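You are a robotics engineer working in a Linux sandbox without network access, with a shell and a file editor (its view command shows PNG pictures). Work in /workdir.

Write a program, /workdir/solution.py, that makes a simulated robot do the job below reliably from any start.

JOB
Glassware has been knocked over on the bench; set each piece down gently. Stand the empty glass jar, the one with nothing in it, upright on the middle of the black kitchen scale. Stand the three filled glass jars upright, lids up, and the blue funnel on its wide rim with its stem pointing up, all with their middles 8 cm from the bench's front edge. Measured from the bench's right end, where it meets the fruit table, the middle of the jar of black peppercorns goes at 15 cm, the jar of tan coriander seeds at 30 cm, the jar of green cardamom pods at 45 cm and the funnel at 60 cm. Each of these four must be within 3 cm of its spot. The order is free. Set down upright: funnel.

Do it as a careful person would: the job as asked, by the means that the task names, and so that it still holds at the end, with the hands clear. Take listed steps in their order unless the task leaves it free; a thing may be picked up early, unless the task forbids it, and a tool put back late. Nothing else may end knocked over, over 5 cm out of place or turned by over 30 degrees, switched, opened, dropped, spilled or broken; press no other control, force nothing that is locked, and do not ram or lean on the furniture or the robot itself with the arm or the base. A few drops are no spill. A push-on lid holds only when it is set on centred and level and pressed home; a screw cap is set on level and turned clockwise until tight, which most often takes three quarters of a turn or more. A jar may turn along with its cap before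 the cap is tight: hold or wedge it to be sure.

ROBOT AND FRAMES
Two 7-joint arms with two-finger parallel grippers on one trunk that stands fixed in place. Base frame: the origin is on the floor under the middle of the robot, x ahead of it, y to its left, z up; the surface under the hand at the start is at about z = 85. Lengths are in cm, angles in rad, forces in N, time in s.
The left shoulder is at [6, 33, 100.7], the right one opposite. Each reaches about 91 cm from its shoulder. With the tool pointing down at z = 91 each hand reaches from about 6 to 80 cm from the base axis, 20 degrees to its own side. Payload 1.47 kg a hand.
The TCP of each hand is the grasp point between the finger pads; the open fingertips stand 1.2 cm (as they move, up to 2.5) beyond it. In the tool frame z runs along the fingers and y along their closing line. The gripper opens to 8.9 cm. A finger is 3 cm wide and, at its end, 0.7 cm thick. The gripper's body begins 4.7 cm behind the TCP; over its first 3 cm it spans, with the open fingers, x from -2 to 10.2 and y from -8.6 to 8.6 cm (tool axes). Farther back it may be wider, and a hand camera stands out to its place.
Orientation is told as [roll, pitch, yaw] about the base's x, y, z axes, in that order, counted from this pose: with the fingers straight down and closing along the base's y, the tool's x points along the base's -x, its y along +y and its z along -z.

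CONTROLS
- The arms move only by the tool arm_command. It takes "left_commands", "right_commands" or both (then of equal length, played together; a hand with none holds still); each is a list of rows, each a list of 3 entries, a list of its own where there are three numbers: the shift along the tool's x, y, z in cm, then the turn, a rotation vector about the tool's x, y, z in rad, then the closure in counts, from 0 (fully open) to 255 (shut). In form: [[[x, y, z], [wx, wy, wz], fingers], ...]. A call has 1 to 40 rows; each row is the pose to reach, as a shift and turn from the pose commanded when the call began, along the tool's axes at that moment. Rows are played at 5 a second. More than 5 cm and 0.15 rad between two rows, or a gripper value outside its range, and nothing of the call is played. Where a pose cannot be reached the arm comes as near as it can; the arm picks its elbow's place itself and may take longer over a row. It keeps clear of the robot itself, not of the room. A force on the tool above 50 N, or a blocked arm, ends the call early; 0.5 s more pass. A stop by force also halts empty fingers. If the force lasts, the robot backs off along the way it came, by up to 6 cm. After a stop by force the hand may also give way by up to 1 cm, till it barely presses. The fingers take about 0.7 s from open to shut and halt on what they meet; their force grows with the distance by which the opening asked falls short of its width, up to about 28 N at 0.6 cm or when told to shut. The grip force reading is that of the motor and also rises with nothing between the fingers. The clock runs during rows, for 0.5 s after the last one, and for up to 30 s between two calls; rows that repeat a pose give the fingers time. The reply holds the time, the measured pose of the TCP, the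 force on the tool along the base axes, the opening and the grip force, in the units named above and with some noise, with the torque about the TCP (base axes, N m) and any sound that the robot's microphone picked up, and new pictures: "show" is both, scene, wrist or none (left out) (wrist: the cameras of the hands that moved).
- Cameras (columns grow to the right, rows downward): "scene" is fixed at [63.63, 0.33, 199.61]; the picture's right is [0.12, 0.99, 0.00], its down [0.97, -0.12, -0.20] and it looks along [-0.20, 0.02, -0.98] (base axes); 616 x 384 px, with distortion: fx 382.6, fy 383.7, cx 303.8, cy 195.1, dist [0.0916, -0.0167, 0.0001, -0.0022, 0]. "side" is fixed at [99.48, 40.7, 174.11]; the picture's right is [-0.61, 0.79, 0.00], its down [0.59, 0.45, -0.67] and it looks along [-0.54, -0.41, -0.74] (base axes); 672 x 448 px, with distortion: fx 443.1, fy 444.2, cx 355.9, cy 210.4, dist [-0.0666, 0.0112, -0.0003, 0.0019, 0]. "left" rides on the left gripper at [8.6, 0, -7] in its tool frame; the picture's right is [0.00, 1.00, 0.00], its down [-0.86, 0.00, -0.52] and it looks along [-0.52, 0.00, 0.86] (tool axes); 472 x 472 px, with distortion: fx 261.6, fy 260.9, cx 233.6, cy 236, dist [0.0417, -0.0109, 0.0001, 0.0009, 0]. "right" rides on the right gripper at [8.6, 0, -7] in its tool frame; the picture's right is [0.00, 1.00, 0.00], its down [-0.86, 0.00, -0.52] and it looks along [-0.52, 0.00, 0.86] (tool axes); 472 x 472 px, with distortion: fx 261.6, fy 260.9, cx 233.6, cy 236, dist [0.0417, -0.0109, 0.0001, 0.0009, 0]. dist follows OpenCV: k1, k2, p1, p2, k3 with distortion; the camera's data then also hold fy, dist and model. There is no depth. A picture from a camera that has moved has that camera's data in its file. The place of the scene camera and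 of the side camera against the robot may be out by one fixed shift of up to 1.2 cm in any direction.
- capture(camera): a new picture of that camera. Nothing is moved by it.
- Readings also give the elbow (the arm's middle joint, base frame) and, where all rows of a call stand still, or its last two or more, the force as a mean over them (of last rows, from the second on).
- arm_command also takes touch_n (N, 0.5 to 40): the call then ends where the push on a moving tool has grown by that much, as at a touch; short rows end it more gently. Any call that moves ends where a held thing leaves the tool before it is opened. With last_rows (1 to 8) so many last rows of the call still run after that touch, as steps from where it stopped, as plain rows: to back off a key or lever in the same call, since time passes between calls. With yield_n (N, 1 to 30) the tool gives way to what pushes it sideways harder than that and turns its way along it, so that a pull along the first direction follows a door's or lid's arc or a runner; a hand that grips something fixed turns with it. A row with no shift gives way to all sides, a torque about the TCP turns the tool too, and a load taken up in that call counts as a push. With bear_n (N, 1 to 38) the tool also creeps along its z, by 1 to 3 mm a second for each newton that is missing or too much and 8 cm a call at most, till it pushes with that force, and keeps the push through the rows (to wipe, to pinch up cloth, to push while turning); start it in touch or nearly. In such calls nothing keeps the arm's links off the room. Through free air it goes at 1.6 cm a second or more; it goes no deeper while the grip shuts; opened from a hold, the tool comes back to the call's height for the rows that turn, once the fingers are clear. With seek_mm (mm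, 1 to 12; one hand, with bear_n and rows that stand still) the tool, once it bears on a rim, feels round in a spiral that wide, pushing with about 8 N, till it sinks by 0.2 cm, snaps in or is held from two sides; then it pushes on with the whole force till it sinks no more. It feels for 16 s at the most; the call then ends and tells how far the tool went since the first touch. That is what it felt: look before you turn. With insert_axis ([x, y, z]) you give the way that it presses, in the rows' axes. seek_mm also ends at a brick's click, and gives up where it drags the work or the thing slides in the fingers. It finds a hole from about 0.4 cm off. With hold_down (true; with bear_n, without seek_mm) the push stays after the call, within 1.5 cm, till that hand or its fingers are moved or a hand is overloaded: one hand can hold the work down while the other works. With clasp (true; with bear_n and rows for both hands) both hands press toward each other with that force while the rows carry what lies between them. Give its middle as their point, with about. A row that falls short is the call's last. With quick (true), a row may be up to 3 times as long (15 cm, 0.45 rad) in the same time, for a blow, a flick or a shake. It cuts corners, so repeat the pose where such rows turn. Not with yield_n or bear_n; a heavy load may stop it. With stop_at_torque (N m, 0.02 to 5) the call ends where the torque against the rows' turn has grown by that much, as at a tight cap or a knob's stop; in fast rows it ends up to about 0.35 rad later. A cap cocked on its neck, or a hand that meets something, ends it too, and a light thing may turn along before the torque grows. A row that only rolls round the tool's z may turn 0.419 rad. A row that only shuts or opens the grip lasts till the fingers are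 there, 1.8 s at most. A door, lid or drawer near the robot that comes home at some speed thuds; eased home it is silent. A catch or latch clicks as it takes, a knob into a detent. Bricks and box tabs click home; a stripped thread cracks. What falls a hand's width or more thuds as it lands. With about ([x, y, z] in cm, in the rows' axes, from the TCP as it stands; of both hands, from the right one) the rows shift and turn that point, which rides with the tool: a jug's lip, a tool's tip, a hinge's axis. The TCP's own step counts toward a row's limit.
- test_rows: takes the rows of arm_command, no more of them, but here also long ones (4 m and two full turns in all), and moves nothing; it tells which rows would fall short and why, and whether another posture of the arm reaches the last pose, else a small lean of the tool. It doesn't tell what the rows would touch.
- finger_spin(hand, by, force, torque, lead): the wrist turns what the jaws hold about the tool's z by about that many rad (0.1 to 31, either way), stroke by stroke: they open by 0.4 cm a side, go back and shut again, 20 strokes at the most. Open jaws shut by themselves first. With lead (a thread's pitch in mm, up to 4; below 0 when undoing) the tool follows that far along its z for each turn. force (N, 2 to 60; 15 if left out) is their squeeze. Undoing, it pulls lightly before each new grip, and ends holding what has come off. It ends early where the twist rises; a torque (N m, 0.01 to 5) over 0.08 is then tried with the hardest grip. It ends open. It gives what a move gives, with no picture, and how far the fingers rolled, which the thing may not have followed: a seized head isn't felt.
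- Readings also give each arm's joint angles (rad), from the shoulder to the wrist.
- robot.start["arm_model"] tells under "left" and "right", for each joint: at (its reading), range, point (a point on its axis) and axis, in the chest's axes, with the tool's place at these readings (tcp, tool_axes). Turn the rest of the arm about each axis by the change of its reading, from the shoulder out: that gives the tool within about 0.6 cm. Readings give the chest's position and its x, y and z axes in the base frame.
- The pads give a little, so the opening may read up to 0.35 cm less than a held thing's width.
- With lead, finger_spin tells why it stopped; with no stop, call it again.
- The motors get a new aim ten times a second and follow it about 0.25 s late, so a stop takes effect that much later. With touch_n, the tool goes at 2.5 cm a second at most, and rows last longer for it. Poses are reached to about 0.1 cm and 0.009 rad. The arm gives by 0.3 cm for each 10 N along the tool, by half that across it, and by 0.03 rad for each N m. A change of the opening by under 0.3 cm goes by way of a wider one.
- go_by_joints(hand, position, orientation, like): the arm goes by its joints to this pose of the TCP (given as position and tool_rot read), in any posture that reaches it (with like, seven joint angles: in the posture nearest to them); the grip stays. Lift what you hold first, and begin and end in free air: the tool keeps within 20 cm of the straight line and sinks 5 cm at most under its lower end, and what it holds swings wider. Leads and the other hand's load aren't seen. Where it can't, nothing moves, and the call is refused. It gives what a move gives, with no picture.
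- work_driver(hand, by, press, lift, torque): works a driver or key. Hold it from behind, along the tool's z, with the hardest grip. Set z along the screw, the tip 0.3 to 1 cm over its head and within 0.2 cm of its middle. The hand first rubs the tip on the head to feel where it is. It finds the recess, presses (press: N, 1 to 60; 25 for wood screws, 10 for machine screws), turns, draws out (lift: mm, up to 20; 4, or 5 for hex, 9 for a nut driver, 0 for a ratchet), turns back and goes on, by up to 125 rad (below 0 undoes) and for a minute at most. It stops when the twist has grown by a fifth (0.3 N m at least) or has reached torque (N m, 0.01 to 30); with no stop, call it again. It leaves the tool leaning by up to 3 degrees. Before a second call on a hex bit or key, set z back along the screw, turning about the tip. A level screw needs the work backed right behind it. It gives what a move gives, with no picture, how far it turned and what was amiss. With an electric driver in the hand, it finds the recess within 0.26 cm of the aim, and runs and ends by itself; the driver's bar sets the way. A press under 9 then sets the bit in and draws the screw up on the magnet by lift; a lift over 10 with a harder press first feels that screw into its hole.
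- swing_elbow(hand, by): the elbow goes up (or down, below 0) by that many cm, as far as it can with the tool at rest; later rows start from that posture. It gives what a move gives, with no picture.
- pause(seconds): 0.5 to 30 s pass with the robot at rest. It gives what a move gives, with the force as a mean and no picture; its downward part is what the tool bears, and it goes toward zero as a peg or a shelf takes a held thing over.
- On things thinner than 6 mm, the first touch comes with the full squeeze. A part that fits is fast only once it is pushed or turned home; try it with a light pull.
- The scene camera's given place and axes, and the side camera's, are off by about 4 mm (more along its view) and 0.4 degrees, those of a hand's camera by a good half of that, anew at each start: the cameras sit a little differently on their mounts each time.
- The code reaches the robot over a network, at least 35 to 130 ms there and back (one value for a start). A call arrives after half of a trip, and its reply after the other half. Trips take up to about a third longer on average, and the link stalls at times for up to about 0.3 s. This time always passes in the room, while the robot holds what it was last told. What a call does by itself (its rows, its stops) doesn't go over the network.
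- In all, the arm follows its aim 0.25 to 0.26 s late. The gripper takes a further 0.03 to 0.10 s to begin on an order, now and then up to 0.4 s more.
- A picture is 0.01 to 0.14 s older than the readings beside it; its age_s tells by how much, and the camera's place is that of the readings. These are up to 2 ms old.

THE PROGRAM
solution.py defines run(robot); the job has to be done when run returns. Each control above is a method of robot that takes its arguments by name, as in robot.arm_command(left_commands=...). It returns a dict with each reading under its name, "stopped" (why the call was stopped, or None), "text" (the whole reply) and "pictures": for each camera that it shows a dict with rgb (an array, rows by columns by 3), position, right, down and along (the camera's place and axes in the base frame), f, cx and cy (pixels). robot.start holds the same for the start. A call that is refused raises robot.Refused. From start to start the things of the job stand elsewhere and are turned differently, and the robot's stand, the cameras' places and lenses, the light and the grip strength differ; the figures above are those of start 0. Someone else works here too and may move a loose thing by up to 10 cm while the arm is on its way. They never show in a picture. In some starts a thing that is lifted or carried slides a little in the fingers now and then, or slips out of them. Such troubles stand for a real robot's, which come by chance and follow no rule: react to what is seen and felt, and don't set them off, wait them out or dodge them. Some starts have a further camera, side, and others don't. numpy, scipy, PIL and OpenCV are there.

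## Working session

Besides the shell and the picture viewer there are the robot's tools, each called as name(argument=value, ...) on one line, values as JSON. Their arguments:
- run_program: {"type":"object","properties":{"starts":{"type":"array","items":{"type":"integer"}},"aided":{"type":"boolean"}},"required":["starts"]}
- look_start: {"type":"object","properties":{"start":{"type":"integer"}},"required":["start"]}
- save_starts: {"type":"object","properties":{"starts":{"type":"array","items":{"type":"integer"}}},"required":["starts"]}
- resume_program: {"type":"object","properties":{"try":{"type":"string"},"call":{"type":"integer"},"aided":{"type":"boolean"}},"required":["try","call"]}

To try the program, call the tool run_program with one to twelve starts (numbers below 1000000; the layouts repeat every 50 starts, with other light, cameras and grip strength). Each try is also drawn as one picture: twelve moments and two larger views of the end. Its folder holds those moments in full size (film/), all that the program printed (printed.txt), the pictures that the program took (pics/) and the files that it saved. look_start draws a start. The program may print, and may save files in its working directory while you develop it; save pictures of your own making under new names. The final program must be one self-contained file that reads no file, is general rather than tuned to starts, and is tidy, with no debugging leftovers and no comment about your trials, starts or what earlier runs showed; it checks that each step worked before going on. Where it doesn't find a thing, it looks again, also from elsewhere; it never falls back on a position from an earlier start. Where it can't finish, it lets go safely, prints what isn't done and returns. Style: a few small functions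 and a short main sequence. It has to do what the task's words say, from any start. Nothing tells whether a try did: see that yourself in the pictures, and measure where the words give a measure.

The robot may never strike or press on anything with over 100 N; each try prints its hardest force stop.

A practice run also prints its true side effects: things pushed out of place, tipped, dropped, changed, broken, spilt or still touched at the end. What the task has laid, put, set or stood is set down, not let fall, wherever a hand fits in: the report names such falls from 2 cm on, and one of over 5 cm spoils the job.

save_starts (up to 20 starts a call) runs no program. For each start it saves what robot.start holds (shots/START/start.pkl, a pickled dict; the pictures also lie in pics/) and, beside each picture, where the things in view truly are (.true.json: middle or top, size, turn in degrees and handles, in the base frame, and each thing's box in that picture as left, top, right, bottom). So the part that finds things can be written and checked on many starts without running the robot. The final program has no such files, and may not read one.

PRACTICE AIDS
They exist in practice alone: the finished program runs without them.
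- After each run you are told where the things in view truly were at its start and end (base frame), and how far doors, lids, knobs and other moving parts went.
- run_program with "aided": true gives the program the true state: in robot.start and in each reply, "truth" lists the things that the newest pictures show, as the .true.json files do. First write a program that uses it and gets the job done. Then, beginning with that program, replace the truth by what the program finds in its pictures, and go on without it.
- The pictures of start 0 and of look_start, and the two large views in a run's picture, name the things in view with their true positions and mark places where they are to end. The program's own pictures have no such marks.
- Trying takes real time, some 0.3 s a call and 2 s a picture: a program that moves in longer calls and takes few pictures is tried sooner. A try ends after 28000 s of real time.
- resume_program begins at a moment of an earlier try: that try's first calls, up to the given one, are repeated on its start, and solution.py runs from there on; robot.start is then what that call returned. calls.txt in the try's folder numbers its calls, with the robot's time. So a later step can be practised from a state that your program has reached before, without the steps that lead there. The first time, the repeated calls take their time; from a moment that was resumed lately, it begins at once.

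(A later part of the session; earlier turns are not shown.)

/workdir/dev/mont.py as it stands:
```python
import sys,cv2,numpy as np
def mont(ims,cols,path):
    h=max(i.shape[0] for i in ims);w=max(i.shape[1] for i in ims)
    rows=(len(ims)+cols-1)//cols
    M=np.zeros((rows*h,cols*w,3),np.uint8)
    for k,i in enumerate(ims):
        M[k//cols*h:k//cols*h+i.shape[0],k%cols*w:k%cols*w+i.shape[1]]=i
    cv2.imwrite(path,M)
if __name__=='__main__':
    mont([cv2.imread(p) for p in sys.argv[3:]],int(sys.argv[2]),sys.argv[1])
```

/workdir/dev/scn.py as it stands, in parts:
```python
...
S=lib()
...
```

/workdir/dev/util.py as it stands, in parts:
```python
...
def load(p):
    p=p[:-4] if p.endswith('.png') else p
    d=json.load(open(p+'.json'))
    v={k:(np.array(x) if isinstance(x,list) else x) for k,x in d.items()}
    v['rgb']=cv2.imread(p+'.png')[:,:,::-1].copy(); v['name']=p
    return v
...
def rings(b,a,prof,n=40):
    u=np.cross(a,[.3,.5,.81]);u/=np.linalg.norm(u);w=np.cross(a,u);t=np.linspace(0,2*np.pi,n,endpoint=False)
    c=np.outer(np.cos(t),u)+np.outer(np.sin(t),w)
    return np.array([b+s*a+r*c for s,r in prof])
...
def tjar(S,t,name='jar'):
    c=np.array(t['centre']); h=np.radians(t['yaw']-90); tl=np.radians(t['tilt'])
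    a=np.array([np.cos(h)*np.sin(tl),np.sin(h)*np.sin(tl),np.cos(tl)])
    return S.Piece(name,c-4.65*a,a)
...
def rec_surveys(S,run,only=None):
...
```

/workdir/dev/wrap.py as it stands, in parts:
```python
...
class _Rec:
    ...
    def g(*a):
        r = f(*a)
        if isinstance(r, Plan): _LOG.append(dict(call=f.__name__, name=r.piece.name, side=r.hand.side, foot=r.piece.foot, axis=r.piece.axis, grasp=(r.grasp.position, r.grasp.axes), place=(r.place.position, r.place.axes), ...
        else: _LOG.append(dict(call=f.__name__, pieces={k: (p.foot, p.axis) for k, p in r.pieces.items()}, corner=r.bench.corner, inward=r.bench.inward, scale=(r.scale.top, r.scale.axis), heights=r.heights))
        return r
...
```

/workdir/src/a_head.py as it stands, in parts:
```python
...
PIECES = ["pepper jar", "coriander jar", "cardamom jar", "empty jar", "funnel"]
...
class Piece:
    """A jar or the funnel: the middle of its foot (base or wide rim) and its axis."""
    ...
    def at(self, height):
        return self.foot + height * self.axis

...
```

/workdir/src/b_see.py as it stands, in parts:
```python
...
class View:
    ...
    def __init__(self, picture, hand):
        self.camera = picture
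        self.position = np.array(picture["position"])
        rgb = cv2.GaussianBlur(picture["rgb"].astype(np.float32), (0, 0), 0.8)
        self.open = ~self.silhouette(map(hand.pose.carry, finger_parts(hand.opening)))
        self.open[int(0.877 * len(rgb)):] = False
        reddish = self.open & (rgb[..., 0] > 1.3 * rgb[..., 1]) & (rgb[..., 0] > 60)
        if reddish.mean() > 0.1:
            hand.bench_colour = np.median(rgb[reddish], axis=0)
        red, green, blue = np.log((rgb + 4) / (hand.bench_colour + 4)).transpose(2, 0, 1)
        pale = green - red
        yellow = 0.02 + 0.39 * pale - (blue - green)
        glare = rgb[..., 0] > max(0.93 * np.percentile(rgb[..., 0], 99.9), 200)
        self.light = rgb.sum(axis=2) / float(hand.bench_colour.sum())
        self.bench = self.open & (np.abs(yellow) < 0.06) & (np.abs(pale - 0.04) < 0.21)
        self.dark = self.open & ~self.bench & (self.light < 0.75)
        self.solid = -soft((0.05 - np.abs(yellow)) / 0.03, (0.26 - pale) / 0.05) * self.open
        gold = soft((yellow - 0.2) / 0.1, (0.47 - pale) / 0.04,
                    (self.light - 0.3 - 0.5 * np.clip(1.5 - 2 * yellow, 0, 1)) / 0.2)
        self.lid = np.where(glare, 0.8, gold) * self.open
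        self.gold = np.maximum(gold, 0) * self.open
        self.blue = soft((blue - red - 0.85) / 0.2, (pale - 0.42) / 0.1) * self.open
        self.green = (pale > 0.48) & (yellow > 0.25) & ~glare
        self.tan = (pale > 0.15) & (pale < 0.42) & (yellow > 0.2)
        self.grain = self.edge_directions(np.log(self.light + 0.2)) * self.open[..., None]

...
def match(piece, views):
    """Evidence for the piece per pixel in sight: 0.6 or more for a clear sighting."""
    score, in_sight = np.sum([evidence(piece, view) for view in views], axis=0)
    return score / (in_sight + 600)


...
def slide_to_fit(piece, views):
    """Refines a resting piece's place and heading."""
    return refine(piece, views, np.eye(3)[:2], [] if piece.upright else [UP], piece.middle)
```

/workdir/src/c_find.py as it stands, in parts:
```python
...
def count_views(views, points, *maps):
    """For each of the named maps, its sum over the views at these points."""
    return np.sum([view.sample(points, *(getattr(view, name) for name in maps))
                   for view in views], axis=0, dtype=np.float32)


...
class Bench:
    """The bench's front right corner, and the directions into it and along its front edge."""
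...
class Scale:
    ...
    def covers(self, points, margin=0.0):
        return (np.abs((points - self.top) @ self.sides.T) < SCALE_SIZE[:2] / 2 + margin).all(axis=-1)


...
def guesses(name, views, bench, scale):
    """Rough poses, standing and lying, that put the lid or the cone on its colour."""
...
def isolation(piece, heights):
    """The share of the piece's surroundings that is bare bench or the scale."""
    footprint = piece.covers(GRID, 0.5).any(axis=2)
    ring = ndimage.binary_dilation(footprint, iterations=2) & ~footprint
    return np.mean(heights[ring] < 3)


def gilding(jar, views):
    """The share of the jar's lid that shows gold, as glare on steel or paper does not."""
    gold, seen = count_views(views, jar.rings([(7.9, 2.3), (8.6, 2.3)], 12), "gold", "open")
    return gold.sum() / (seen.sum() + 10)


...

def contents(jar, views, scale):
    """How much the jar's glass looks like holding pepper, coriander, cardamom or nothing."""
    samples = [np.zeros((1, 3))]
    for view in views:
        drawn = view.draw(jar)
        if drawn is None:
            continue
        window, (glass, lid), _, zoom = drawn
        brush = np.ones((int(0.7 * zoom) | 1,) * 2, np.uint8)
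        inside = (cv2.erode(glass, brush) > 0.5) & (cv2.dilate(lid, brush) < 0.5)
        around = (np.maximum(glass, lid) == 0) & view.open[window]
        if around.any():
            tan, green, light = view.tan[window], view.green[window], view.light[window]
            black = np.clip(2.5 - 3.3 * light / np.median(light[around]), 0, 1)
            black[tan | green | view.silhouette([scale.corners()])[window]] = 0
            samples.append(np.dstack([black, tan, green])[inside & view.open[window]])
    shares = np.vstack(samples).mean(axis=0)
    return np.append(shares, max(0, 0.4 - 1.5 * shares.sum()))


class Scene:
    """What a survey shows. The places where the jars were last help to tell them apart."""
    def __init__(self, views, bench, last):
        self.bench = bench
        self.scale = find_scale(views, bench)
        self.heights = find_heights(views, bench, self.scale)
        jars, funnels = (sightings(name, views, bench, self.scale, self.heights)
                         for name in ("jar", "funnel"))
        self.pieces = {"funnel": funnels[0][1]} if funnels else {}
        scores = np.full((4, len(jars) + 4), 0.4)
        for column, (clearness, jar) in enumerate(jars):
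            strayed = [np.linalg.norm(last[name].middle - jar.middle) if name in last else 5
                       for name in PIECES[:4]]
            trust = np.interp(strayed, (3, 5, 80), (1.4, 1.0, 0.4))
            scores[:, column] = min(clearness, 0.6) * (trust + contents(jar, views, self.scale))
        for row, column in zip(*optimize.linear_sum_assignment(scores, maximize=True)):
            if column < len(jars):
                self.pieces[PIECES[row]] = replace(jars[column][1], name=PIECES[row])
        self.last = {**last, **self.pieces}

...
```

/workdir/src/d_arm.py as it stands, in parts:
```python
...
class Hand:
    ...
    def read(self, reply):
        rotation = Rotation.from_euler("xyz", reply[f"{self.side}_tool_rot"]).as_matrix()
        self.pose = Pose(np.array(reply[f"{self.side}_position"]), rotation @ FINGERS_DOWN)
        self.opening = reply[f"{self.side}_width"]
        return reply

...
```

```bash
cd /workdir && cat src/f_do.py; cat dev/build.sh; cat dev/feat.py; cat dev/t32.py; cat dev/util.py; cat dev/scn.py
```

```text
# ---------------------------------------------------------------- doing the job

def photograph(hands, shift):
    """Takes both hands through the survey poses and returns their views."""
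    views = []
    for station in range(len(SURVEY["left"])):
        paths = [hand.path(hand.survey_pose(station, shift), 4.0) for hand in hands]
        commands = {}
        for hand, path in zip(hands, paths):
            commands.update(hand.commands(path + path[-1:] * (max(map(len, paths)) - len(path))))
        reply = hands[0].robot.arm_command(**commands, show="wrist")
        for hand in hands:
            hand.read(reply)
            views.append(View(reply["pictures"][hand.side], hand))
    return views


def survey(hands, earlier):
    """Finds everything on the bench; looks again from elsewhere while something is missing."""
    views, scene = [], None
    for shift in SURVEY_SHIFTS:
        views += photograph(hands, shift)
        with contextlib.suppress(Trouble):
            scene = (Scene(views, earlier.bench, earlier.last) if earlier
                     else Scene(views, find_bench(views), {}))
            if len(scene.pieces) == len(PIECES):
                break
    if scene is None:
        raise Trouble("the bench's edges or the scale are not in sight")
    return scene


def confirmed(plan):
    """Looks at the piece from close by, and shifts the grasp if it lies a little elsewhere."""
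    piece, views = plan.piece, [plan.hand.look()]
    seen = slide_to_fit(piece, views)
    if match(seen, views) < match(piece, views) + 0.05:
        seen = piece
    spin = turn(UP * np.cross(piece.axis, seen.axis)[2])
    if (match(seen, views) < 0.3 or np.linalg.norm(seen.middle - piece.middle) > 1.5
            or seen.axis @ piece.axis < 0.96):
        raise Trouble(f"the {piece.name} is not where it was seen")
    position = seen.middle + spin @ (plan.grasp.position - piece.middle)
    return replace(plan, piece=seen, grasp=Pose(position, spin @ plan.grasp.axes))


def pick(plan):
    """Comes down on the piece, looking on the way, and grips it. Returns the plan as updated."""
    hand = plan.hand
    hand.grip(plan.piece.opening)
    hand.travel(plan.route()[0])
    if not hand.reaches(plan.route()[1:]):
        raise Trouble(f"the {hand.side} arm cannot take the {plan.piece.name} that way")
    for height in (6.0, 0.0):
        plan = confirmed(plan)
        hand.move(plan.grasp.raised(height), touch_n=5)
    confirmed(plan)
    hand.grip(0)
    if not hand.holds(plan.piece):
        hand.grip(plan.piece.opening)
        raise Trouble(f"the fingers did not close on the {plan.piece.name}")
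    return plan


def carry(plan):
    """Brings the piece over its goal. Returns the pose at which it will rest there."""
    hand, held = plan.hand, plan.piece.in_tool(plan.grasp)
    for pose in plan.crossing(1):
        hand.move(pose, 2.0)
        if not hand.holds(held):
            raise Trouble(f"the {held.name} has slipped")
    if held.name != "funnel" or not plan.goal.upright:
        return plan.place
    funnel = held.moved(hand.pose.axes, hand.pose.position)
    seen = refine(funnel, [hand.look()], [funnel.axis], [hand.pose.axes[:, 1]],
                  funnel.at(STEM_GRIP[0]))
    place = aligned(seen.in_tool(hand.pose), hand.pose.axes, plan.goal)
    hand.move(place.raised(2.5), 1.0, touch_n=3)
    return place


def lower(hand, pose):
    """Lets the held piece down slowly until it bears on something near that pose."""
    hand.slide(pose.raised(1), 0.5, touch_n=2)
    if hand.pose.position[2] > pose.position[2] + 2 or not hand.laden:
        raise Trouble("the piece did not come down freely")
    if not hand.slide(pose.raised(-2.5), 0.25, touch_n=2):
        raise Trouble("the piece found nothing to stand on")


def put_back(plan):
    """Takes a piece that is still in the fingers back to where it was picked up."""
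    hand, raised = plan.hand, plan.grasp.raised(plan.lift)
    hand.rise(max(raised.position[2], hand.pose.position[2] + 2))
    if hand.laden:
        hand.slide(raised, 2.0)
        with contextlib.suppress(Trouble):
            lower(hand, plan.grasp)
        hand.grip(plan.piece.opening)


def transfer(plan):
    """Moves the piece to its goal and lets go of it there."""
    plan = pick(plan)
    try:
        lower(plan.hand, carry(plan))
        plan.hand.grip(plan.piece.opening)
    finally:
        if plan.hand.laden:
            put_back(plan)


def run(robot):
    hands = [Hand(robot, side) for side in ("left", "right")]
    scene, plan, failed, stood, left = None, None, [], set(), PIECES
    for rounds_left in range(ROUNDS, -1, -1):
        try:
            for hand in [plan.hand] if plan else hands:
                hand.rest()
            plan = None
            scene = survey(hands, scene)
            stood = set(filter(scene.in_place, stood))
            left = [name for name in PIECES if name not in stood]
            if not left or not rounds_left:
                break
            plan = next_plan(left, scene, hands, failed)
            transfer(plan)
            scene.last[plan.piece.name] = plan.goal
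            stood.add(plan.piece.name)
        except (Trouble, robot.Refused) as trouble:
            print(f"Looking again, as {trouble}")
            failed += [plan] if plan else []
    print(f"Not in place: {', '.join(left)}" if left else "All five pieces are in place.")
cd /workdir; cat src/*.py > solution.py; [ "$1" = final ] || cat dev/wrap.py >> solution.py; python3 -c "import ast;ast.parse(open('/workdir/solution.py').read())"; wc -l solution.py
from scn import *
import sys,itertools
SET=pickle.load(open(f'out/set{sys.argv[1]}.pkl','rb')); OUT=[]
for run,G in itertools.groupby(SET,key=lambda o:o['run']):
    G=list(G)
    for sv in rec_surveys(S,run,only=[o['i'] for o in G]):
        for o in G:
            if o['i']!=sv['i']: continue
            p=S.Piece(o['name'],o['foot'],o['axis']); q=S.Piece(o['name'],p.at(9.5),-p.axis)
            q=S.refine(q,sv['V'],np.eye(3)[:2],[] if p.upright else [S.UP],q.middle)
            flipped=o['name']=='coriander jar' and (run[5:],o['i']) in(('012_start25',66),('012_start25',324),('010_start14',87))
            if flipped: p,q=q,p
            crops=[]
            for v in sv['V']:
                a,b=v.draw(p),v.draw(q)
                if a is None or b is None: continue
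                w=tuple(slice(min(x.start,y.start),max(x.stop,y.stop)) for x,y in zip(a[0],b[0])); M=[]
                for d in (a,b):
                    for m in d[1]: f=np.zeros(v.open.shape,np.float32); f[d[0]]=m; M.append(f[w]>.5)
                ax=v.project(p.at(9))-v.project(p.at(0.5))
                crops.append(dict(rgb=v.camera['rgb'][w].copy(),col=v.hand.bench_colour.copy(),open=v.open[w].copy(),M=M,zoom=a[3],ax=ax/np.linalg.norm(ax),gold=v.gold[w].astype(np.float16),lid=v.lid[w].astype(np.float16)))
            OUT.append(dict(o,ok=True,up=abs(p.axis[2])>.9,az=p.axis[2],crops=crops,m=(S.match(p,sv['V']),S.match(q,sv['V']))))
pickle.dump(OUT,open(f'out/feat{sys.argv[1]}.pkl','wb'))
from t30 import *
def feats(o):
    acc=[[],[]]
    for c in o['crops']:
        rgb,pale,yellow,light=maps(c); g=c['gold'].astype(float); l=np.maximum(c['lid'].astype(float),0); y=np.clip(yellow,0,1); L=np.minimum(light,2)
        n=int(.5*c['zoom'])|1; op=cv2.morphologyEx(L,cv2.MORPH_OPEN,np.ones((n,n),np.uint8))
        red=rgb[...,0]/c['col'][0]; chroma=np.maximum((rgb[...,0]+rgb[...,1])/2/c['col'][:2].mean()-rgb[...,2]/c['col'][2]*.9,0)
        X=np.stack([g*y*L**2,g*y*L**3,l*np.clip(L-.8,0,1),l*np.clip(op-.8,0,1),l*np.clip(op-.9,0,.5),g*y*op**3,l*np.clip(red-.8,0,1),l*red**4,g*y*red**4],-1)
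        for j,m in enumerate((c['M'][1]&c['open'],c['M'][3]&c['open'])): acc[j].append(X[m])
    return [np.vstack(a).mean(0)+.003 for a in acc]
N='gyl2 gyl3 lL lop lop9 gyop3 lred lred4 gyred4'.split()
for up in (False,True):
  for name in S.PIECES[:4]:
    G=[o for o in F if o['name']==name and o['up']==up]
    if not G: continue
    rows=np.array([feats(o) for o in G]); print(name,up,len(G),'match margin',np.sort([o['m'][0]-o['m'][1] for o in G])[:4])
    DD=np.log(rows[:,0]/rows[:,1])
    if name!='coriander jar': print('    min',DD.min(0)); continue
    for j,n in enumerate(N):
        dd=DD[:,j]; w=G[dd.argmin()]
        print('  %-6s'%n,np.sort(dd)[:4],np.median(dd).round(2),'z %.1f'%(dd.mean()/dd.std()),w['run'][5:],w['i'])
import numpy as np, cv2, json, glob, pickle, os
from mont import mont
def load(p):
    p=p[:-4] if p.endswith('.png') else p
    d=json.load(open(p+'.json'))
    v={k:(np.array(x) if isinstance(x,list) else x) for k,x in d.items()}
    v['rgb']=cv2.imread(p+'.png')[:,:,::-1].copy(); v['name']=p
    return v
def project(v,P):
    d=P-v['position']; z=np.maximum(d@v['along'],1e-3)
    x,y=d@v['right']/z,d@v['down']/z
    k1,k2,p1,p2,k3=v['dist']; r2=np.minimum(x*x+y*y,2.5); s=1+r2*(k1+r2*(k2+r2*k3))
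    return np.stack([v['f']*(x*s+2*p1*x*y+p2*(r2+2*x*x))+v['cx'],v['fy']*(y*s+p1*(r2+2*y*y)+2*p2*x*y)+v['cy']],-1)
def rings(b,a,prof,n=40):
    u=np.cross(a,[.3,.5,.81]);u/=np.linalg.norm(u);w=np.cross(a,u);t=np.linspace(0,2*np.pi,n,endpoint=False)
    c=np.outer(np.cos(t),u)+np.outer(np.sin(t),w)
    return np.array([b+s*a+r*c for s,r in prof])
def crop_draw(v,b,a,prof,half=60,Z=5):
    R=project(v,rings(b,a,prof)); c=R.reshape(-1,2).mean(0).astype(int)
    M=np.array([[Z,0,(half-c[0])*Z],[0,Z,(half-c[1])*Z]],float)
    im=cv2.warpAffine(v['rgb'][:,:,::-1],M,(2*half*Z,2*half*Z),flags=cv2.INTER_CUBIC)
    R=((R-c+half)*Z).astype(np.int32)
    m=np.zeros(im.shape[:2],np.uint8)
    for i in range(len(R)-1): cv2.fillConvexPoly(m,cv2.convexHull(R[i:i+2].reshape(-1,2)),1)
    cv2.drawContours(im,cv2.findContours(m,cv2.RETR_EXTERNAL,cv2.CHAIN_APPROX_NONE)[0],-1,(255,255,0),1)
    return im
def loadlog(run):
    L=pickle.load(open(f'{run}/log.pkl','rb')); return L
def surveys(run):
    L=loadlog(run); out=[]; prev=None
    for e in L:
        if e['tag']=='survey':
            if prev!='survey': out.append(dict(views=[],truth=None))
            for k,v in e['pics'].items():
                v['cam']=k; out[-1]['views'].append(v)
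                if k=='scene': out[-1]['truth']=e['truth']
        prev=e['tag']
    return out
class FakeHand:
    bench_colour=np.array([160,100,85.])
    def __init__(s,v,w=8.88,p=None,R=None):
        s.opening=w; s.holding=w<6
        if p is None:
            y=np.array(v['right']); z=.856*np.array(v['along'])-.517*np.array(v['down']); R=np.stack([np.cross(y,z),y,z],1); p=v['position']-R@[8.6,0,-7]
        s.position,s.axes=p,R
        import sys; s.pose=sys.modules['S'].Pose(p,R)
def tjar(S,t,name='jar'):
    c=np.array(t['centre']); h=np.radians(t['yaw']-90); tl=np.radians(t['tilt'])
    a=np.array([np.cos(h)*np.sin(tl),np.sin(h)*np.sin(tl),np.cos(tl)])
    return S.Piece(name,c-4.65*a,a)
def overlay(view,pieces,col=(255,255,0),im=None):
    im=view.camera['rgb'][:,:,::-1].copy() if im is None else im
    for p in pieces:
        d=view.draw(p)
        if d: cv2.polylines(im,[(o*16).astype(np.int32) for o in d[2]],True,col,1,cv2.LINE_AA,4)
    return im
def lib(*names):
    import types,sys
    m=types.ModuleType('S'); sys.modules['S']=m
    exec(compile(''.join(open(f).read() for f in sorted(glob.glob('/workdir/src/*.py'))),'/workdir/solution_built.py','exec'),m.__dict__); return m
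np.set_printoptions(precision=2,suppress=True,linewidth=170)
def rec(run): return pickle.load(open(f'{run}/log.pkl','rb'))
def yp(R): return (round(np.degrees(np.arctan2(R[1,1],R[0,1]))-90)%360, round(np.degrees(np.arctan2(-R[2,0],-R[2,2]))))
def hand_of(S,reply,side):
    R=S.Rotation.from_euler('xyz',reply[side+'_tool_rot']).as_matrix()@S.FINGERS_DOWN
    return FakeHand(None,reply[side+'_width'],np.array(reply[side+'_position']),R)
class views_of:
    "index -> list of Views, made when asked for"
    def __init__(s,S,D): s.S,s.D,s.col=S,D,{}
    def __getitem__(s,i):
        L=s.D['log']; last=next((e['reply'] for e in L[i::-1] if 'left_position' in e.get('reply',{})),s.D['start']); out=[]
        for k,v in L[i]['pics'].items():
            if k in('left','right'):
                h=hand_of(s.S,last,k)
                if k in s.col: h.bench_colour=s.col[k]
                V=s.S.View(dict(v,rgb=cv2.imdecode(v['rgb'],1)),h); V.hand=h; V.side=k; s.col[k]=h.bench_colour; out.append(V)
        return out
def rec_surveys(S,run,only=None):
    D=rec(run); VV=views_of(S,D)
    for i,e in enumerate(D['log']):
        if e['call']!='survey' or (only and i not in only): continue
        K=[];k=i-1;T={}
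        while 'photograph' in D['log'][k].get('stack',[]):
            K=[k]+K
            for t in D['log'][k]['reply'].get('truth',[]):
                if t['name'] in('glass spice jar','funnel','packing bench','kitchen scale pan'): T[(t['name'],)+tuple(np.round(t.get('centre',t.get('top'))))]=t
            k-=1
        yield dict(i=i,V=[v for k in K[:5] for v in VV[k]],truth=list(T.values()),got=e)
from util import *
S=lib()
class R: pass
def setup(run,k):
    D=rec(run); r=R(); r.start=D['start']; hands=[S.Hand(r,s) for s in('left','right')]
    e=[e for e in D['log'] if e['call']=='survey'][k]; name=S.PIECES[k]
    sc=S.Scene.__new__(S.Scene); sc.bench=S.Bench(e['corner'],e['inward'],np.cross(S.UP,e['inward'])); sc.scale=S.Scale(*e['scale'])
    sc.heights=e['heights'].copy(); sc.pieces={a:S.Piece(a,*p) for a,p in e['pieces'].items()}
    sc.heights[sc.pieces[name].covers(S.GRID,1.3).any(axis=2)]=0
    return sc,hands,name
def lay(sc,name,f,e,hd):
    sl=S.FUNNEL_SLOPE if name=='funnel' else 0; ax=S.heading(np.radians(hd))*np.cos(sl)-S.UP*np.sin(sl)
    sc.pieces[name]=S.Piece(name,sc.bench.point(f,e)-ax*sc.pieces[name].length/2,ax).resting(S.BENCH_Z)
```

```bash
cd /workdir && cat dev/t30.py; cat dev/mkset.py; cat dev/wrap.py; cat dev/scr.py; cat dev/ev.sh; ls dev runs
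```

```text
from scn import *
F=pickle.load(open('out/feat0.pkl','rb'))+pickle.load(open('out/feat1.pkl','rb'))
for o in F:
    if not o['ok'] and 'start25' not in o['run']:
        o['m']=o['m'][::-1]; o['az']=-o['az']
        for c in o['crops']: c['M']=c['M'][2:]+c['M'][:2]
def maps(c):
    rgb=cv2.GaussianBlur(c['rgb'].astype(np.float32),(0,0),.8)
    red,green,blue=np.log((rgb+4)/(c['col']+4)).transpose(2,0,1); pale=green-red; yellow=.02+.39*pale-(blue-green); light=rgb.sum(2)/c['col'].sum()
    return rgb,pale,yellow,light
if __name__=='__main__':
  for up in (False,True):
    for name in S.PIECES[:4]:
        G=[o for o in F if o['name']==name and o['up']==up]; d=np.array([o['m'][0]-o['m'][1] for o in G]); print('\n',name,up,len(G),'margin',np.sort(d)[:4],np.median(d).round(2))
        if name!='coriander jar': continue
        rows=[]
        for o in G:
            acc=[[],[]]
            for c in o['crops']:
                rgb,pale,yellow,light=maps(c); k=np.ones((3,3),np.uint8)
                g=S.View.edge_directions(np.log(light+.2)); a=2*np.arctan2(c['ax'][1],c['ax'][0]); rib=-(g[...,0]*np.cos(a)+g[...,1]*np.sin(a))
                raw=np.log(c['rgb'].astype(np.float32).sum(2)+20); rough=np.abs(cv2.GaussianBlur(raw,(0,0),.7)-cv2.GaussianBlur(raw,(0,0),2))
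                ml=(cv2.erode(c['M'][1].astype(np.uint8),k)>0)&~c['M'][3]&c['open']; mb=(cv2.erode(c['M'][3].astype(np.uint8),k)>0)&~c['M'][1]&c['open']
                for j,m in enumerate((ml,mb)): acc[j].append(np.stack([pale,yellow,light,yellow*light,rib,rough,np.hypot(g[...,0],g[...,1])],-1)[m])
            rows.append([np.vstack(a).mean(0) for a in acc])
        rows=np.array(rows)
        for j,n in enumerate('pale yellow light y*l rib rough coh'.split()):
            dd=rows[:,0,j]-rows[:,1,j]; print('  %-6s lid'%n,np.percentile(rows[:,0,j],[0,50,100]),'base',np.percentile(rows[:,1,j],[0,50,100]),'diff',np.percentile(dd,[0,10,50,100]),'z %.1f'%(dd.mean()/dd.std()))
# crops of every distinct true jar pose, with the ten survey views
from scn import *
import sys
runs=sorted(glob.glob('runs/00[89]_*')+glob.glob('runs/01[012]_*'))[int(sys.argv[1])::2]; OUT=[]
for run in runs:
    D=rec(run); L=D['log']; done=[]; want=[]
    for i,e in enumerate(L):
        if e['call']=='survey':
            new=[(k,p) for k,p in e['pieces'].items() if k!='funnel' and not any(k==a and np.linalg.norm(p[0]-b[0])<2 and p[1]@b[1]>.9 for a,b in done)]
            if new: done+=new; want.append((i,new))
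    W=dict(want)
    for sv in rec_surveys(S,run,only=list(W)):
        TJ=[tjar(S,t) for t in sv['truth'] if t['name']=='glass spice jar']
        for k,p in W[sv['i']]:
            p=S.Piece(k,*p); t=min(TJ,key=lambda t:np.linalg.norm(t.middle-p.middle))
            if np.linalg.norm(t.middle-p.middle)>2: continue
            ok=p.axis@t.axis>0
            OUT.append(dict(run=run,i=sv['i'],name=k,foot=p.foot,axis=p.axis,ok=ok))
pickle.dump(OUT,open(f'out/set{sys.argv[1]}.pkl','wb')); print(len(OUT),[(o['run'],o['i'],o['name']) for o in OUT if not o['ok']])


# ---- practice only
import pickle as _pk, time as _tm, traceback as _tb
_run = run
_LOG = []
class _Rec:
    def __init__(s, robot): s._r = robot; s.start = robot.start; s.Refused = robot.Refused
    def __getattr__(s, name):
        def call(**kw):
            e = dict(call=name, kw=kw, stack=[f.name for f in _tb.extract_stack()[-7:-1]]); _LOG.append(e)
            try: r = getattr(s._r, name)(**kw)
            except s.Refused as x: e['refused'] = str(x); raise
            e['reply'] = {k: v for k, v in r.items() if k != 'pictures'}
            e['pics'] = {k: {a: (b if a != 'rgb' else cv2.imencode('.png', b)[1]) for a, b in v.items()} for k, v in (r.get('pictures') or {}).items()}
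            return r
        return call
def _note(f):
    def g(*a):
        r = f(*a)
        if isinstance(r, Plan): _LOG.append(dict(call=f.__name__, name=r.piece.name, side=r.hand.side, foot=r.piece.foot, axis=r.piece.axis, grasp=(r.grasp.position, r.grasp.axes), place=(r.place.position, r.place.axes), lift=r.lift, cost=r.cost))
        else: _LOG.append(dict(call=f.__name__, pieces={k: (p.foot, p.axis) for k, p in r.pieces.items()}, corner=r.bench.corner, inward=r.bench.inward, scale=(r.scale.top, r.scale.axis), heights=r.heights))
        return r
    return g
next_plan, confirmed, survey = map(_note, (next_plan, confirmed, survey))
def run(robot):
    _LOG.clear()
    try: _run(_Rec(robot))
    finally: _pk.dump(dict(start={k: v for k, v in robot.start.items() if k != 'pictures'}, log=_LOG), open('log.pkl', 'wb'))


def _scramble(robot):
    rng = np.random.default_rng(int(abs(robot.start['left_force'][1]) * 1000 + robot.start['left_position'][0] * 100))
    hands = [Hand(robot, side) for side in ("left", "right")]
    scene = None
    for hand in hands: hand.rest()
    for name in PIECES:
        scene = survey(hands, scene)
        if name not in scene.pieces: continue
        piece, room = scene.pieces[name], scene.room_for(name)
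        for _ in range(300):
            t = rng.uniform(); m = piece.middle * (1 - t) + scene.goal(name).foot * t + heading(rng.uniform(0, 7)) * rng.uniform(1, 7)
            sl = FUNNEL_SLOPE if name == 'funnel' else 0
            ax = heading(rng.uniform(0, 2 * np.pi)) * np.cos(sl) - UP * np.sin(sl)
            p = Piece(name, m - ax * piece.length / 2, ax).resting(BENCH_Z)
            if room(p.surface()) < 1.5 or min(scene.bench.measure(p.middle)) < 7: continue
            P = plans_between(p, piece, room, hands, []) if piece.upright else plans_between(piece, p, room, hands, [])
            if not P or P[0].cost > 4.5: continue
            q = P[0]
            if piece.upright: q = replace(q, piece=piece, goal=p, grasp=q.place, place=q.grasp)
            try:
                transfer(q); scene.last[name] = p
                print('laid', name[:4], np.round(scene.bench.measure(p.middle)), round(np.degrees(p.bearing)))
            except (Trouble, robot.Refused) as x: print('scramble:', x)
            q.hand.rest()
            break
def run(robot):
    _LOG.clear(); r = _Rec(robot)
    try:
        _scramble(r)
        r.start = {**robot.start, **{k: v for k, v in r.pause(seconds=0.5).items() if k.startswith(('left_', 'right_'))}}
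        _LOG.append(dict(call='scrambled'))
        _run(r)
    finally: _pk.dump(dict(start={k: v for k, v in robot.start.items() if k != 'pictures'}, log=_LOG), open('log.pkl', 'wb'))
cd /workdir; export OMP_NUM_THREADS=1; python3 dev/ev.py 0 "$@" & python3 dev/ev.py 1 "$@"; wait; python3 dev/ev2.py
dev:
base.py
build.sh
cov.py
cov2.py
e1.py
e2.py
e3.py
ev.py
ev.sh
ev2.py
ev3.py
ev4.py
feat.py
kin.py
ls.py
mkset.py
mont.py
scn.py
scr.py
sv.py
t1.py
t10.py
t11.py
t12.py
t12b.py
t13.py
t14.py
t15.py
t16.py
t17.py
t18.py
t19.py
t2.py
t20.py
t21.py
t22.py
t23.py
t24.py
t25.py
t26.py
t27.py
t28.py
t29.py
t3.py
t30.py
t31.py
t32.py
t4.py
t5.py
t6.py
t7.py
t8.py
t9.py
util.py
wrap.py

runs:
003_start0
004_start0
005_start0
006_start1
006_start12
006_start16
006_start18
006_start2
006_start4
006_start7
006_start9
007_start0
007_start2
008_start1
008_start12
008_start18
008_start2
008_start7
008_start9
009_start10
009_start18
009_start3
009_start5
009_start6
009_start8
010_start11
010_start13
010_start14
010_start15
010_start16
011_start17
011_start19
011_start20
011_start21
011_start22
012_start17
012_start19
012_start23
012_start24
012_start25
```

```bash
cd /workdir && time python3 dev/t32.py
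```

```text
pepper jar False 16 match margin [0.5  0.55 0.56 0.57]
    min [ 4.68  4.91  0.18  0.11  0.38  4.88 -0.   -0.82  4.72]
coriander jar False 43 match margin [-0.08 -0.08 -0.05  0.  ]
  gyl2   [0.16 0.28 0.3  0.31] 0.77 z 2.9 012_start25 66
  gyl3   [0.45 0.51 0.52 0.53] 1.09 z 3.5 012_start25 66
  lL     [0.38 0.44 0.47 0.53] 1.03 z 3.1 010_start11 61
  lop    [0.42 0.61 0.63 0.64] 1.22 z 3.1 010_start11 61
  lop9   [0.5  0.67 0.76 0.83] 1.59 z 3.1 010_start11 61
  gyop3  [0.54 0.57 0.58 0.61] 1.19 z 3.7 012_start25 66
  lred   [0.62 0.65 0.68 0.68] 1.49 z 3.2 010_start11 61
  lred4  [0.64 0.67 0.68 0.69] 1.34 z 3.6 011_start20 61
  gyred4 [0.65 0.67 0.68 0.8 ] 1.43 z 3.7 012_start25 66
cardamom jar False 41 match margin [0.38 0.42 0.42 0.45]
    min [1.37 1.53 1.43 1.45 1.42 1.55 1.8  1.9  1.93]
empty jar False 46 match margin [0.56 0.56 0.57 0.57]
    min [4.65 4.85 2.71 2.71 2.73 4.79 2.74 3.03 4.61]
pepper jar True 54 match margin [0.65 0.67 0.69 0.7 ]
    min [0.16 0.16 0.6  0.6  0.51 0.16 0.58 0.61 0.15]
coriander jar True 27 match margin [-0.04  0.17  0.17  0.2 ]
  gyl2   [0.09 0.29 0.33 0.36] 0.59 z 2.7 012_start25 324
  gyl3   [0.08 0.31 0.41 0.43] 0.71 z 2.7 012_start25 324
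  lL     [-0.09  0.54  0.68  0.77] 1.14 z 3.1 012_start25 324
  lop    [-0.15  0.57  0.72  0.82] 1.21 z 3.1 012_start25 324
  lop9   [-0.1   0.57  0.73  0.83] 1.19 z 3.2 012_start25 324
  gyop3  [0.05 0.33 0.44 0.45] 0.73 z 2.7 012_start25 324
  lred   [-0.1   0.58  0.7   0.83] 1.26 z 3.2 012_start25 324
  lred4  [-0.14  0.66  0.7   0.71] 1.27 z 3.0 012_start25 324
  gyred4 [0.11 0.29 0.46 0.46] 0.83 z 2.8 012_start25 324
cardamom jar True 27 match margin [0.36 0.37 0.37 0.38]
    min [0.03 0.16 0.89 0.91 0.91 0.17 0.83 0.72 0.41]
empty jar True 25 match margin [0.62 0.62 0.66 0.72]
    min [0.11 0.12 0.35 0.35 0.39 0.12 0.31 0.24 0.1 ]
real	0m1.453s
user	0m1.367s
sys	0m0.164s
```

```bash
cd /workdir && cp -r src src_bak2 && python3 - <<'E'
import re
p='src/b_see.py'; s=open(p).read()
s=s.replace("""        self.gold = np.maximum(gold, 0) * self.open
""","""        self.gold = np.maximum(gold, 0) * self.open
        self.lustre = self.gold * np.clip(yellow, 0, 1) * np.exp(4 * red)
""")
open(p,'w').write(s)
p='src/c_find.py'; s=open(p).read()
old=s[s.index("def gilding"):s.index("def contents")]
new='''def on_lid(jar, views, colour):
    """The mean of a colour's map over the jar's lid."""
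    points = jar.rings(itertools.product((7.9, 8.6), (2.3,)), 12)
    total, seen = count_views(views, points, colour, "open")
    return total.sum() / (seen.sum() + 10)


def clearness(piece, views, heights):
    """How clearly the piece shows, apart from others; glare without gold is no lid."""
    gilded = 1 if piece.name == "funnel" else min(1, 4 * on_lid(piece, views, "gold"))
    return match(piece, views) * isolation(piece, heights) * gilded


def right_way_round(jar, views):
    """The jar or its reverse: tan seeds have the hue of the lid, but not its lustre."""
    reverse = slide_to_fit(replace(jar, foot=jar.at(jar.length), axis=-jar.axis), views)
    return max(jar, reverse, key=lambda pose: (
        match(pose, views) + 0.5 * np.log(on_lid(pose, views, "lustre") + 0.003)))


def sightings(name, views, bench, scale, heights):
    """The distinct pieces of one shape that stand or lie there, each with its clearness."""
    fits = [slide_to_fit(guess, views) for guess in guesses(name, views, bench, scale)
            if match(guess, views) > 0.1]
    rated = [(clearness(piece, views, heights), piece) for piece in fits]
    kept = []
    for rating, piece in sorted(rated, key=lambda entry: -entry[0]):
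        spine = np.array([piece.at(height) for height in np.linspace(1, piece.length - 1, 4)])
        if rating > 0.26 and not any(other.covers(spine, 1.2).any() for _, other in kept):
            kept.append((rating, piece if name == "funnel" else right_way_round(piece, views)))
    return [(rating, piece) for rating, piece in kept if piece.axis[2] > -0.9]


'''
s=s.replace(old,new)
s=s.replace("""for column, (clearness, jar) in enumerate(jars):""","""for column, (rating, jar) in enumerate(jars):""").replace("min(clearness, 0.6)","min(rating, 0.6)")
open(p,'w').write(s)
E
cat > dev/t33.py <<'E'
from scn import *
import sys,itertools
SET=pickle.load(open(f'out/set{sys.argv[1]}.pkl','rb')); OUT=[]
PR={'a':[(7.9,2.3),(8.6,2.3)],'b':list(itertools.product((8.1,8.7,9.3),(1.2,2.3))),'c':list(itertools.product((8.0,8.6,9.2),(2.3,))),'d':list(itertools.product((8.3,9.2),(1,2.2))),'e':list(itertools.product((8.6,9.3),(2.3,)))}
for run,G in itertools.groupby(SET,key=lambda o:o['run']):
    G=list(G)
    for sv in rec_surveys(S,run,only=[o['i'] for o in G]):
        for o in G:
            if o['i']!=sv['i']: continue
            p=S.Piece(o['name'],o['foot'],o['axis']); q=S.slide_to_fit(S.Piece(o['name'],p.at(9.5),-p.axis),sv['V'])
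            if o['name']=='coriander jar' and (run[5:],o['i']) in(('012_start25',66),('012_start25',324),('010_start14',87)): p,q=q,p
            r={}
            for k,pr in PR.items():
                r[k]=[]
                for j in (p,q):
                    t,s=S.count_views(sv['V'],j.rings(pr,12),'lustre','open'); g,_=S.count_views(sv['V'],j.rings(pr,12),'gold','open')
                    r[k].append((t.sum()/(s.sum()+10),g.sum()/(s.sum()+10)))
            OUT.append(dict(o,up=abs(p.axis[2])>.9,r=r,m=(S.match(p,sv['V']),S.match(q,sv['V']))))
pickle.dump(OUT,open(f'out/lus{sys.argv[1]}.pkl','wb'))
E
cat > dev/t34.py <<'E'
from util import *
F=pickle.load(open('out/lus0.pkl','rb'))+pickle.load(open('out/lus1.pkl','rb'))
for up in (False,True):
  for name in ["pepper jar", "coriander jar", "cardamom jar", "empty jar"]:
    G=[o for o in F if o['name']==name and o['up']==up]; m=np.array([o['m'][0]-o['m'][1] for o in G]); print(name,up,len(G))
    for k in 'abcde':
        r=np.array([o['r'][k] for o in G]); d=np.log((r[:,0,0]+.003)/(r[:,1,0]+.003))
        print('   ',k,np.sort(d)[:4],'comb',np.sort(m+.5*d)[:4],'z %.1f'%(d.mean()/d.std()),'gold min %.2f'%r[:,0,1].min())
E
export OMP_NUM_THREADS=1; time (python3 dev/t33.py 0 & python3 dev/t33.py 1; wait); python3 dev/t34.py
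```

```text
pepper jar False 16
    a [4.57 4.6  5.18 5.19] comb [2.85 2.87 3.1  3.17] z 18.3 gold min 0.52
    b [4.86 4.93 5.37 5.43] comb [2.99 3.03 3.24 3.26] z 18.8 gold min 0.67
    c [4.81 4.86 5.29 5.31] comb [2.97 3.   3.15 3.21] z 20.5 gold min 0.64
    d [4.91 4.96 5.39 5.45] comb [3.02 3.05 3.27 3.27] z 18.1 gold min 0.67
    e [4.92 5.   5.28 5.31] comb [3.02 3.07 3.15 3.21] z 21.9 gold min 0.64
coriander jar False 43
    a [0.44 0.55 0.77 0.84] comb [0.22 0.29 0.33 0.34] z 3.6 gold min 0.51
    b [0.71 0.72 0.73 0.83] comb [0.3  0.36 0.38 0.46] z 3.9 gold min 0.61
    c [0.63 0.7  0.77 0.84] comb [0.32 0.33 0.37 0.43] z 3.7 gold min 0.59
    d [0.73 0.75 0.79 0.83] comb [0.31 0.38 0.41 0.47] z 3.9 gold min 0.64
    e [0.7  0.79 0.8  0.82] comb [0.34 0.4  0.43 0.43] z 3.8 gold min 0.58
cardamom jar False 41
    a [1.97 2.02 2.21 2.24] comb [1.39 1.51 1.53 1.63] z 4.3 gold min 0.52
    b [1.93 2.3  2.65 2.78] comb [1.35 1.67 1.81 1.87] z 4.4 gold min 0.67
    c [1.66 1.72 1.96 2.22] comb [1.21 1.38 1.53 1.57] z 3.9 gold min 0.59
    d [1.99 2.26 2.48 2.95] comb [1.38 1.65 1.79 1.9 ] z 4.6 gold min 0.68
    e [1.48 1.69 2.02 2.08] comb [1.12 1.36 1.47 1.55] z 3.6 gold min 0.61
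empty jar False 46
    a [4.52 4.83 4.91 4.95] comb [2.83 3.07 3.07 3.08] z 18.3 gold min 0.58
    b [4.71 5.01 5.16 5.17] comb [2.92 3.16 3.21 3.21] z 17.2 gold min 0.64
    c [4.59 4.88 5.04 5.1 ] comb [2.86 3.1  3.15 3.15] z 17.8 gold min 0.61
    d [4.76 5.   5.19 5.21] comb [2.95 3.16 3.23 3.24] z 16.6 gold min 0.64
    e [4.66 4.86 5.07 5.12] comb [2.89 3.09 3.19 3.19] z 16.5 gold min 0.60
pepper jar True 54
    a [0.08 0.3  0.31 0.35] comb [0.87 0.87 0.87 0.89] z 2.0 gold min 0.50
    b [0.03 0.16 0.18 0.41] comb [0.82 0.82 0.85 0.87] z 1.8 gold min 0.32
    c [0.15 0.34 0.36 0.37] comb [0.87 0.91 0.91 0.91] z 2.1 gold min 0.48
    d [0.09 0.15 0.19 0.38] comb [0.82 0.82 0.84 0.88] z 1.7 gold min 0.29
    e [0.28 0.35 0.37 0.4 ] comb [0.88 0.92 0.95 0.97] z 2.1 gold min 0.43
coriander jar True 27
    a [0.17 0.22 0.29 0.34] comb [0.22 0.34 0.43 0.5 ] z 2.4 gold min 0.46
    b [0.31 0.32 0.57 0.58] comb [0.31 0.45 0.57 0.58] z 3.1 gold min 0.29
    c [0.25 0.35 0.35 0.43] comb [0.32 0.38 0.41 0.55] z 2.5 gold min 0.43
    d [0.14 0.25 0.55 0.6 ] comb [0.31 0.41 0.49 0.59] z 2.8 gold min 0.24
    e [0.35 0.45 0.5  0.51] comb [0.39 0.46 0.46 0.55] z 2.6 gold min 0.37
cardamom jar True 27
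    a [0.1  0.3  0.31 0.36] comb [0.41 0.58 0.74 0.77] z 2.5 gold min 0.38
    b [0.3  0.42 0.6  0.62] comb [0.58 0.67 0.77 0.8 ] z 2.5 gold min 0.20
    c [0.09 0.38 0.44 0.54] comb [0.41 0.62 0.81 0.81] z 2.7 gold min 0.29
    d [-0.01  0.46  0.49  0.59] comb [0.43 0.59 0.73 0.76] z 2.3 gold min 0.15
    e [0.08 0.31 0.56 0.65] comb [0.4  0.59 0.85 0.87] z 2.7 gold min 0.20
empty jar True 25
    a [0.29 0.32 0.42 0.43] comb [0.91 0.91 0.94 0.97] z 2.5 gold min 0.46
    b [0.22 0.25 0.27 0.36] comb [0.8  0.85 0.87 0.87] z 1.8 gold min 0.34
    c [0.35 0.36 0.43 0.47] comb [0.93 0.93 0.94 0.96] z 2.4 gold min 0.44
    d [0.13 0.3  0.31 0.33] comb [0.78 0.78 0.82 0.91] z 1.8 gold min 0.31
    e [0.37 0.43 0.44 0.49] comb [0.96 0.97 0.99 0.99] z 2.2 gold min 0.40
real	0m59.585s
user	1m54.336s
sys	0m1.202s
```

```bash
cd /workdir && grep -n "on_lid" src/*.py && python3 - <<'E'
p='src/c_find.py'; s=open(p).read()
old=s[s.index("def on_lid"):s.index("def sightings")]
new='''def on_lid(jar, views, colour, height):
    """The mean of a colour's map round the jar's lid, near that height."""
    points = jar.rings([(height - 0.35, 2.3), (height + 0.35, 2.3)], 12)
    total, seen = count_views(views, points, colour, "open")
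    return total.sum() / (seen.sum() + 10)


def clearness(piece, views, heights):
    """How clearly the piece shows, apart from others; glare without gold is no lid."""
    gilded = 1 if piece.name == "funnel" else min(1, 4 * on_lid(piece, views, "gold", 8.25))
    return match(piece, views) * isolation(piece, heights) * gilded


def right_way_round(jar, views):
    """The jar or its reverse: tan seeds have the hue of the lid, but not its lustre."""
    reverse = slide_to_fit(replace(jar, foot=jar.at(jar.length), axis=-jar.axis), views)
    return max(jar, reverse, key=lambda pose: (
        match(pose, views) + 0.5 * np.log(on_lid(pose, views, "lustre", 8.95) + 0.003)))


'''
s=s.replace(old,new); open(p,'w').write(s)
E
cat dev/ev.py; cat dev/ev2.py; cat dev/ev3.py
```

```text
src/c_find.py:123:def on_lid(jar, views, colour):
src/c_find.py:132:    gilded = 1 if piece.name == "funnel" else min(1, 4 * on_lid(piece, views, "gold"))
src/c_find.py:140:        match(pose, views) + 0.5 * np.log(on_lid(pose, views, "lustre") + 0.003)))
"evaluate survey perception on recorded aided runs: prints real/phantom statistics"
from util import *
import sys,time,itertools
S=lib(); runs=sys.argv[2:]; part=int(sys.argv[1]); rows=[]
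for run in runs[part::2]:
    b=None
    for sv in itertools.islice(rec_surveys(S,run),8):
        V=sv['V']
        if b is None:
            b=S.find_bench(V)
            B=[t for t in rec(run)['start']['truth'] if t['name']=='packing bench'][0]['top']; rows.append(('B',run[5:],b.point(8,15)[:2]-[B[0]-5,B[1]-87],b.point(8,60)[:2]-[B[0]-5,B[1]-42]))
        sc=S.find_scale(V,b); H=S.find_heights(V,b,sc)
        TJ=[tjar(S,t) for t in sv['truth'] if t['name']=='glass spice jar']; hit=set()
        pan=[t['top'] for t in sv['truth'] if t['name']=='kitchen scale pan']
        if pan: rows.append(('S',run[5:],sv['i'],(sc.top+S.SCALE_PAN_SHIFT*sc.axis-pan[0])[:2]))
        for c,j in S.sightings('jar',V,b,sc,H):
            k=int(np.argmin([np.linalg.norm(t.middle-j.middle) for t in TJ])); e=np.linalg.norm(TJ[k].middle-j.middle); an=np.degrees(np.arccos(min(1,abs(TJ[k].axis@j.axis))))
            real=e<1.5 and an<15
            if real: hit.add(k)
            rows.append(('T' if real else 'F',run[5:],sv['i'],c,S.match(j,V),j.middle,j.axis[2],e,an,S.contents(j,V,sc),S.gilding(j,V)))
        for k in set(range(len(TJ)))-hit: rows.append(('M',run[5:],sv['i'],TJ[k].middle,TJ[k].axis))
pickle.dump(rows,open('out/f%d.pkl'%part,'wb'))
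import pickle,numpy as np
np.set_printoptions(precision=2,suppress=True,linewidth=170)
R=pickle.load(open('out/f0.pkl','rb'))+pickle.load(open('out/f1.pkl','rb'))
f=lambda r:'%s %s %d c%.2f m%.2f %s az%.0f e%.1f %.0f %s g%.2f'%(r[:5]+(r[5].round(),)+r[6:])
print('bench',np.abs([r[2:] for r in R if r[0]=='B']).max(0).ravel(),np.mean([r[2:] for r in R if r[0]=='B'],0).ravel(),'scale',np.abs([r[3] for r in R if r[0]=='S']).max(0),np.mean([r[3] for r in R if r[0]=='S'],0))
for r in R:
    if r[0]=='M': print(r)
T=[r for r in R if r[0]=='T']; print(len(T),'err',np.percentile([r[7] for r in T],[50,95,100]),np.percentile([r[8] for r in T],[50,95,100]))
sc=lambda r:min(r[3],.7)+r[9].max()
for r in sorted(T,key=sc)[:5]: print(f(r))
for r in sorted(T,key=lambda r:r[3])[:3]: print(f(r))
for r in sorted([r for r in R if r[0]=='F'],key=lambda r:-sc(r))[:10]: print(f(r))
print('gild')
for r in sorted(T,key=lambda r:r[10])[:2]: print(f(r))
print('ambiguous')
for r in sorted(T,key=lambda r:np.diff(np.sort(r[9]))[-1])[:4]: print(f(r))
from util import *
import sys
D=rec(sys.argv[1]); L=D['log']; a,b=(int(x) for x in sys.argv[2:4]) if len(sys.argv)>2 else (0,9999); last=None; n=0; prevT={}
for i,e in enumerate(L):
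    n+='kw' in e; r=e.get('reply')
    if a<=i<b:
        if e['call']=='scrambled': print(i,'scrambled')
        if e['call']=='next_plan': print(i,'PLAN',e['name'][:4],e['side'],e['foot'].round(),yp(e['grasp'][1]),'roll %.2f'%e['grasp'][1][2,1],yp(e['place'][1]),e['place'][0].round(),e['lift'],'%.1f'%e['cost'])
        if 'refused' in e: print('   ',i,'REFUSED',e['call'],np.round(e['kw']['position']),np.round(e['kw']['like'],2))
        if r and e['call']=='test_rows' and 'fall short' in r['text']: print('   ',i,r['text'][:130])
        if r and r.get('stopped') and not (e['stack'][-2]=='lower' and 'as much as' in r['stopped']):
            h='left' if 'left' in r['stopped'] else 'right'; print('   ',i,'#%d'%n,'STOP',e['stack'][-3:-1],r['stopped'][8:62],'t',r['time_s'],r[h+'_position'],'w',r[h+'_width'],r[h+'_force'])
        for t in (r or {}).get('truth',[]):
            if t['name'] in('cash box',):
                c=np.array(t.get('centre',t.get('top')))
                if t['name'] in prevT and np.linalg.norm(c-prevT[t['name']])>.3: print('      ',i,t['name'],prevT[t['name']],'->',c)
                prevT[t['name']]=c
```

```bash
cd /workdir && cat > dev/t35.py <<'E'
from scn import *
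import sys,itertools
SET=pickle.load(open(f'out/set{sys.argv[1]}.pkl','rb')); OUT=[]
for run,G in itertools.groupby(SET,key=lambda o:o['run']):
    G=list(G)
    for sv in rec_surveys(S,run,only=[o['i'] for o in G]):
        e=sv['got']; b=S.Bench(e['corner'],e['inward'],np.cross(S.UP,e['inward']))
        sc=S.Scene(sv['V'],b,{}); TJ=[tjar(S,t) for t in sv['truth'] if t['name']=='glass spice jar']
        for k in S.PIECES[:4]:
            if k not in sc.pieces: OUT.append(dict(run=run,i=sv['i'],name=k,miss=True,had=k in e['pieces'])); continue
            p=sc.pieces[k]; t=min(TJ,key=lambda t:np.linalg.norm(t.middle-p.middle))
            same=k in e['pieces'] and np.linalg.norm(S.Piece(k,*e['pieces'][k]).middle-p.middle)<2
            OUT.append(dict(run=run,i=sv['i'],name=k,miss=False,same=same,err=np.linalg.norm(t.middle-p.middle),dot=t.axis@p.axis,c=S.contents(p,sv['V'],sc.scale),up=p.upright))
pickle.dump(OUT,open(f'out/sc{sys.argv[1]}.pkl','wb'))
E
cat > dev/t36.py <<'E'
from util import *
F=pickle.load(open('out/sc0.pkl','rb'))+pickle.load(open('out/sc1.pkl','rb')); print(len(F))
for o in F:
    if o['miss'] or not o['same'] or o['dot']<.97 or o['err']>1: print(o)
N=["pepper jar", "coriander jar", "cardamom jar", "empty jar"]
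for up in (False,True):
  for j,n in enumerate(N):
    C=np.array([o['c'] for o in F if not o['miss'] and o['name']==n and o['up']==up])
    print(n,up,len(C),'min',C.min(0),'max',C.max(0),'margin',np.sort(C[:,j]-np.delete(C,j,1).max(1))[:3])
print(np.percentile([o['err'] for o in F if not o['miss']],[50,95,100]))
E
export OMP_NUM_THREADS=1; time (python3 dev/t35.py 0 & python3 dev/t35.py 1; wait); python3 dev/t36.py
```

```text
Still running in the background as job /tmp/bash_jobs.1000/3b9d72643760 (pid 4763).
```

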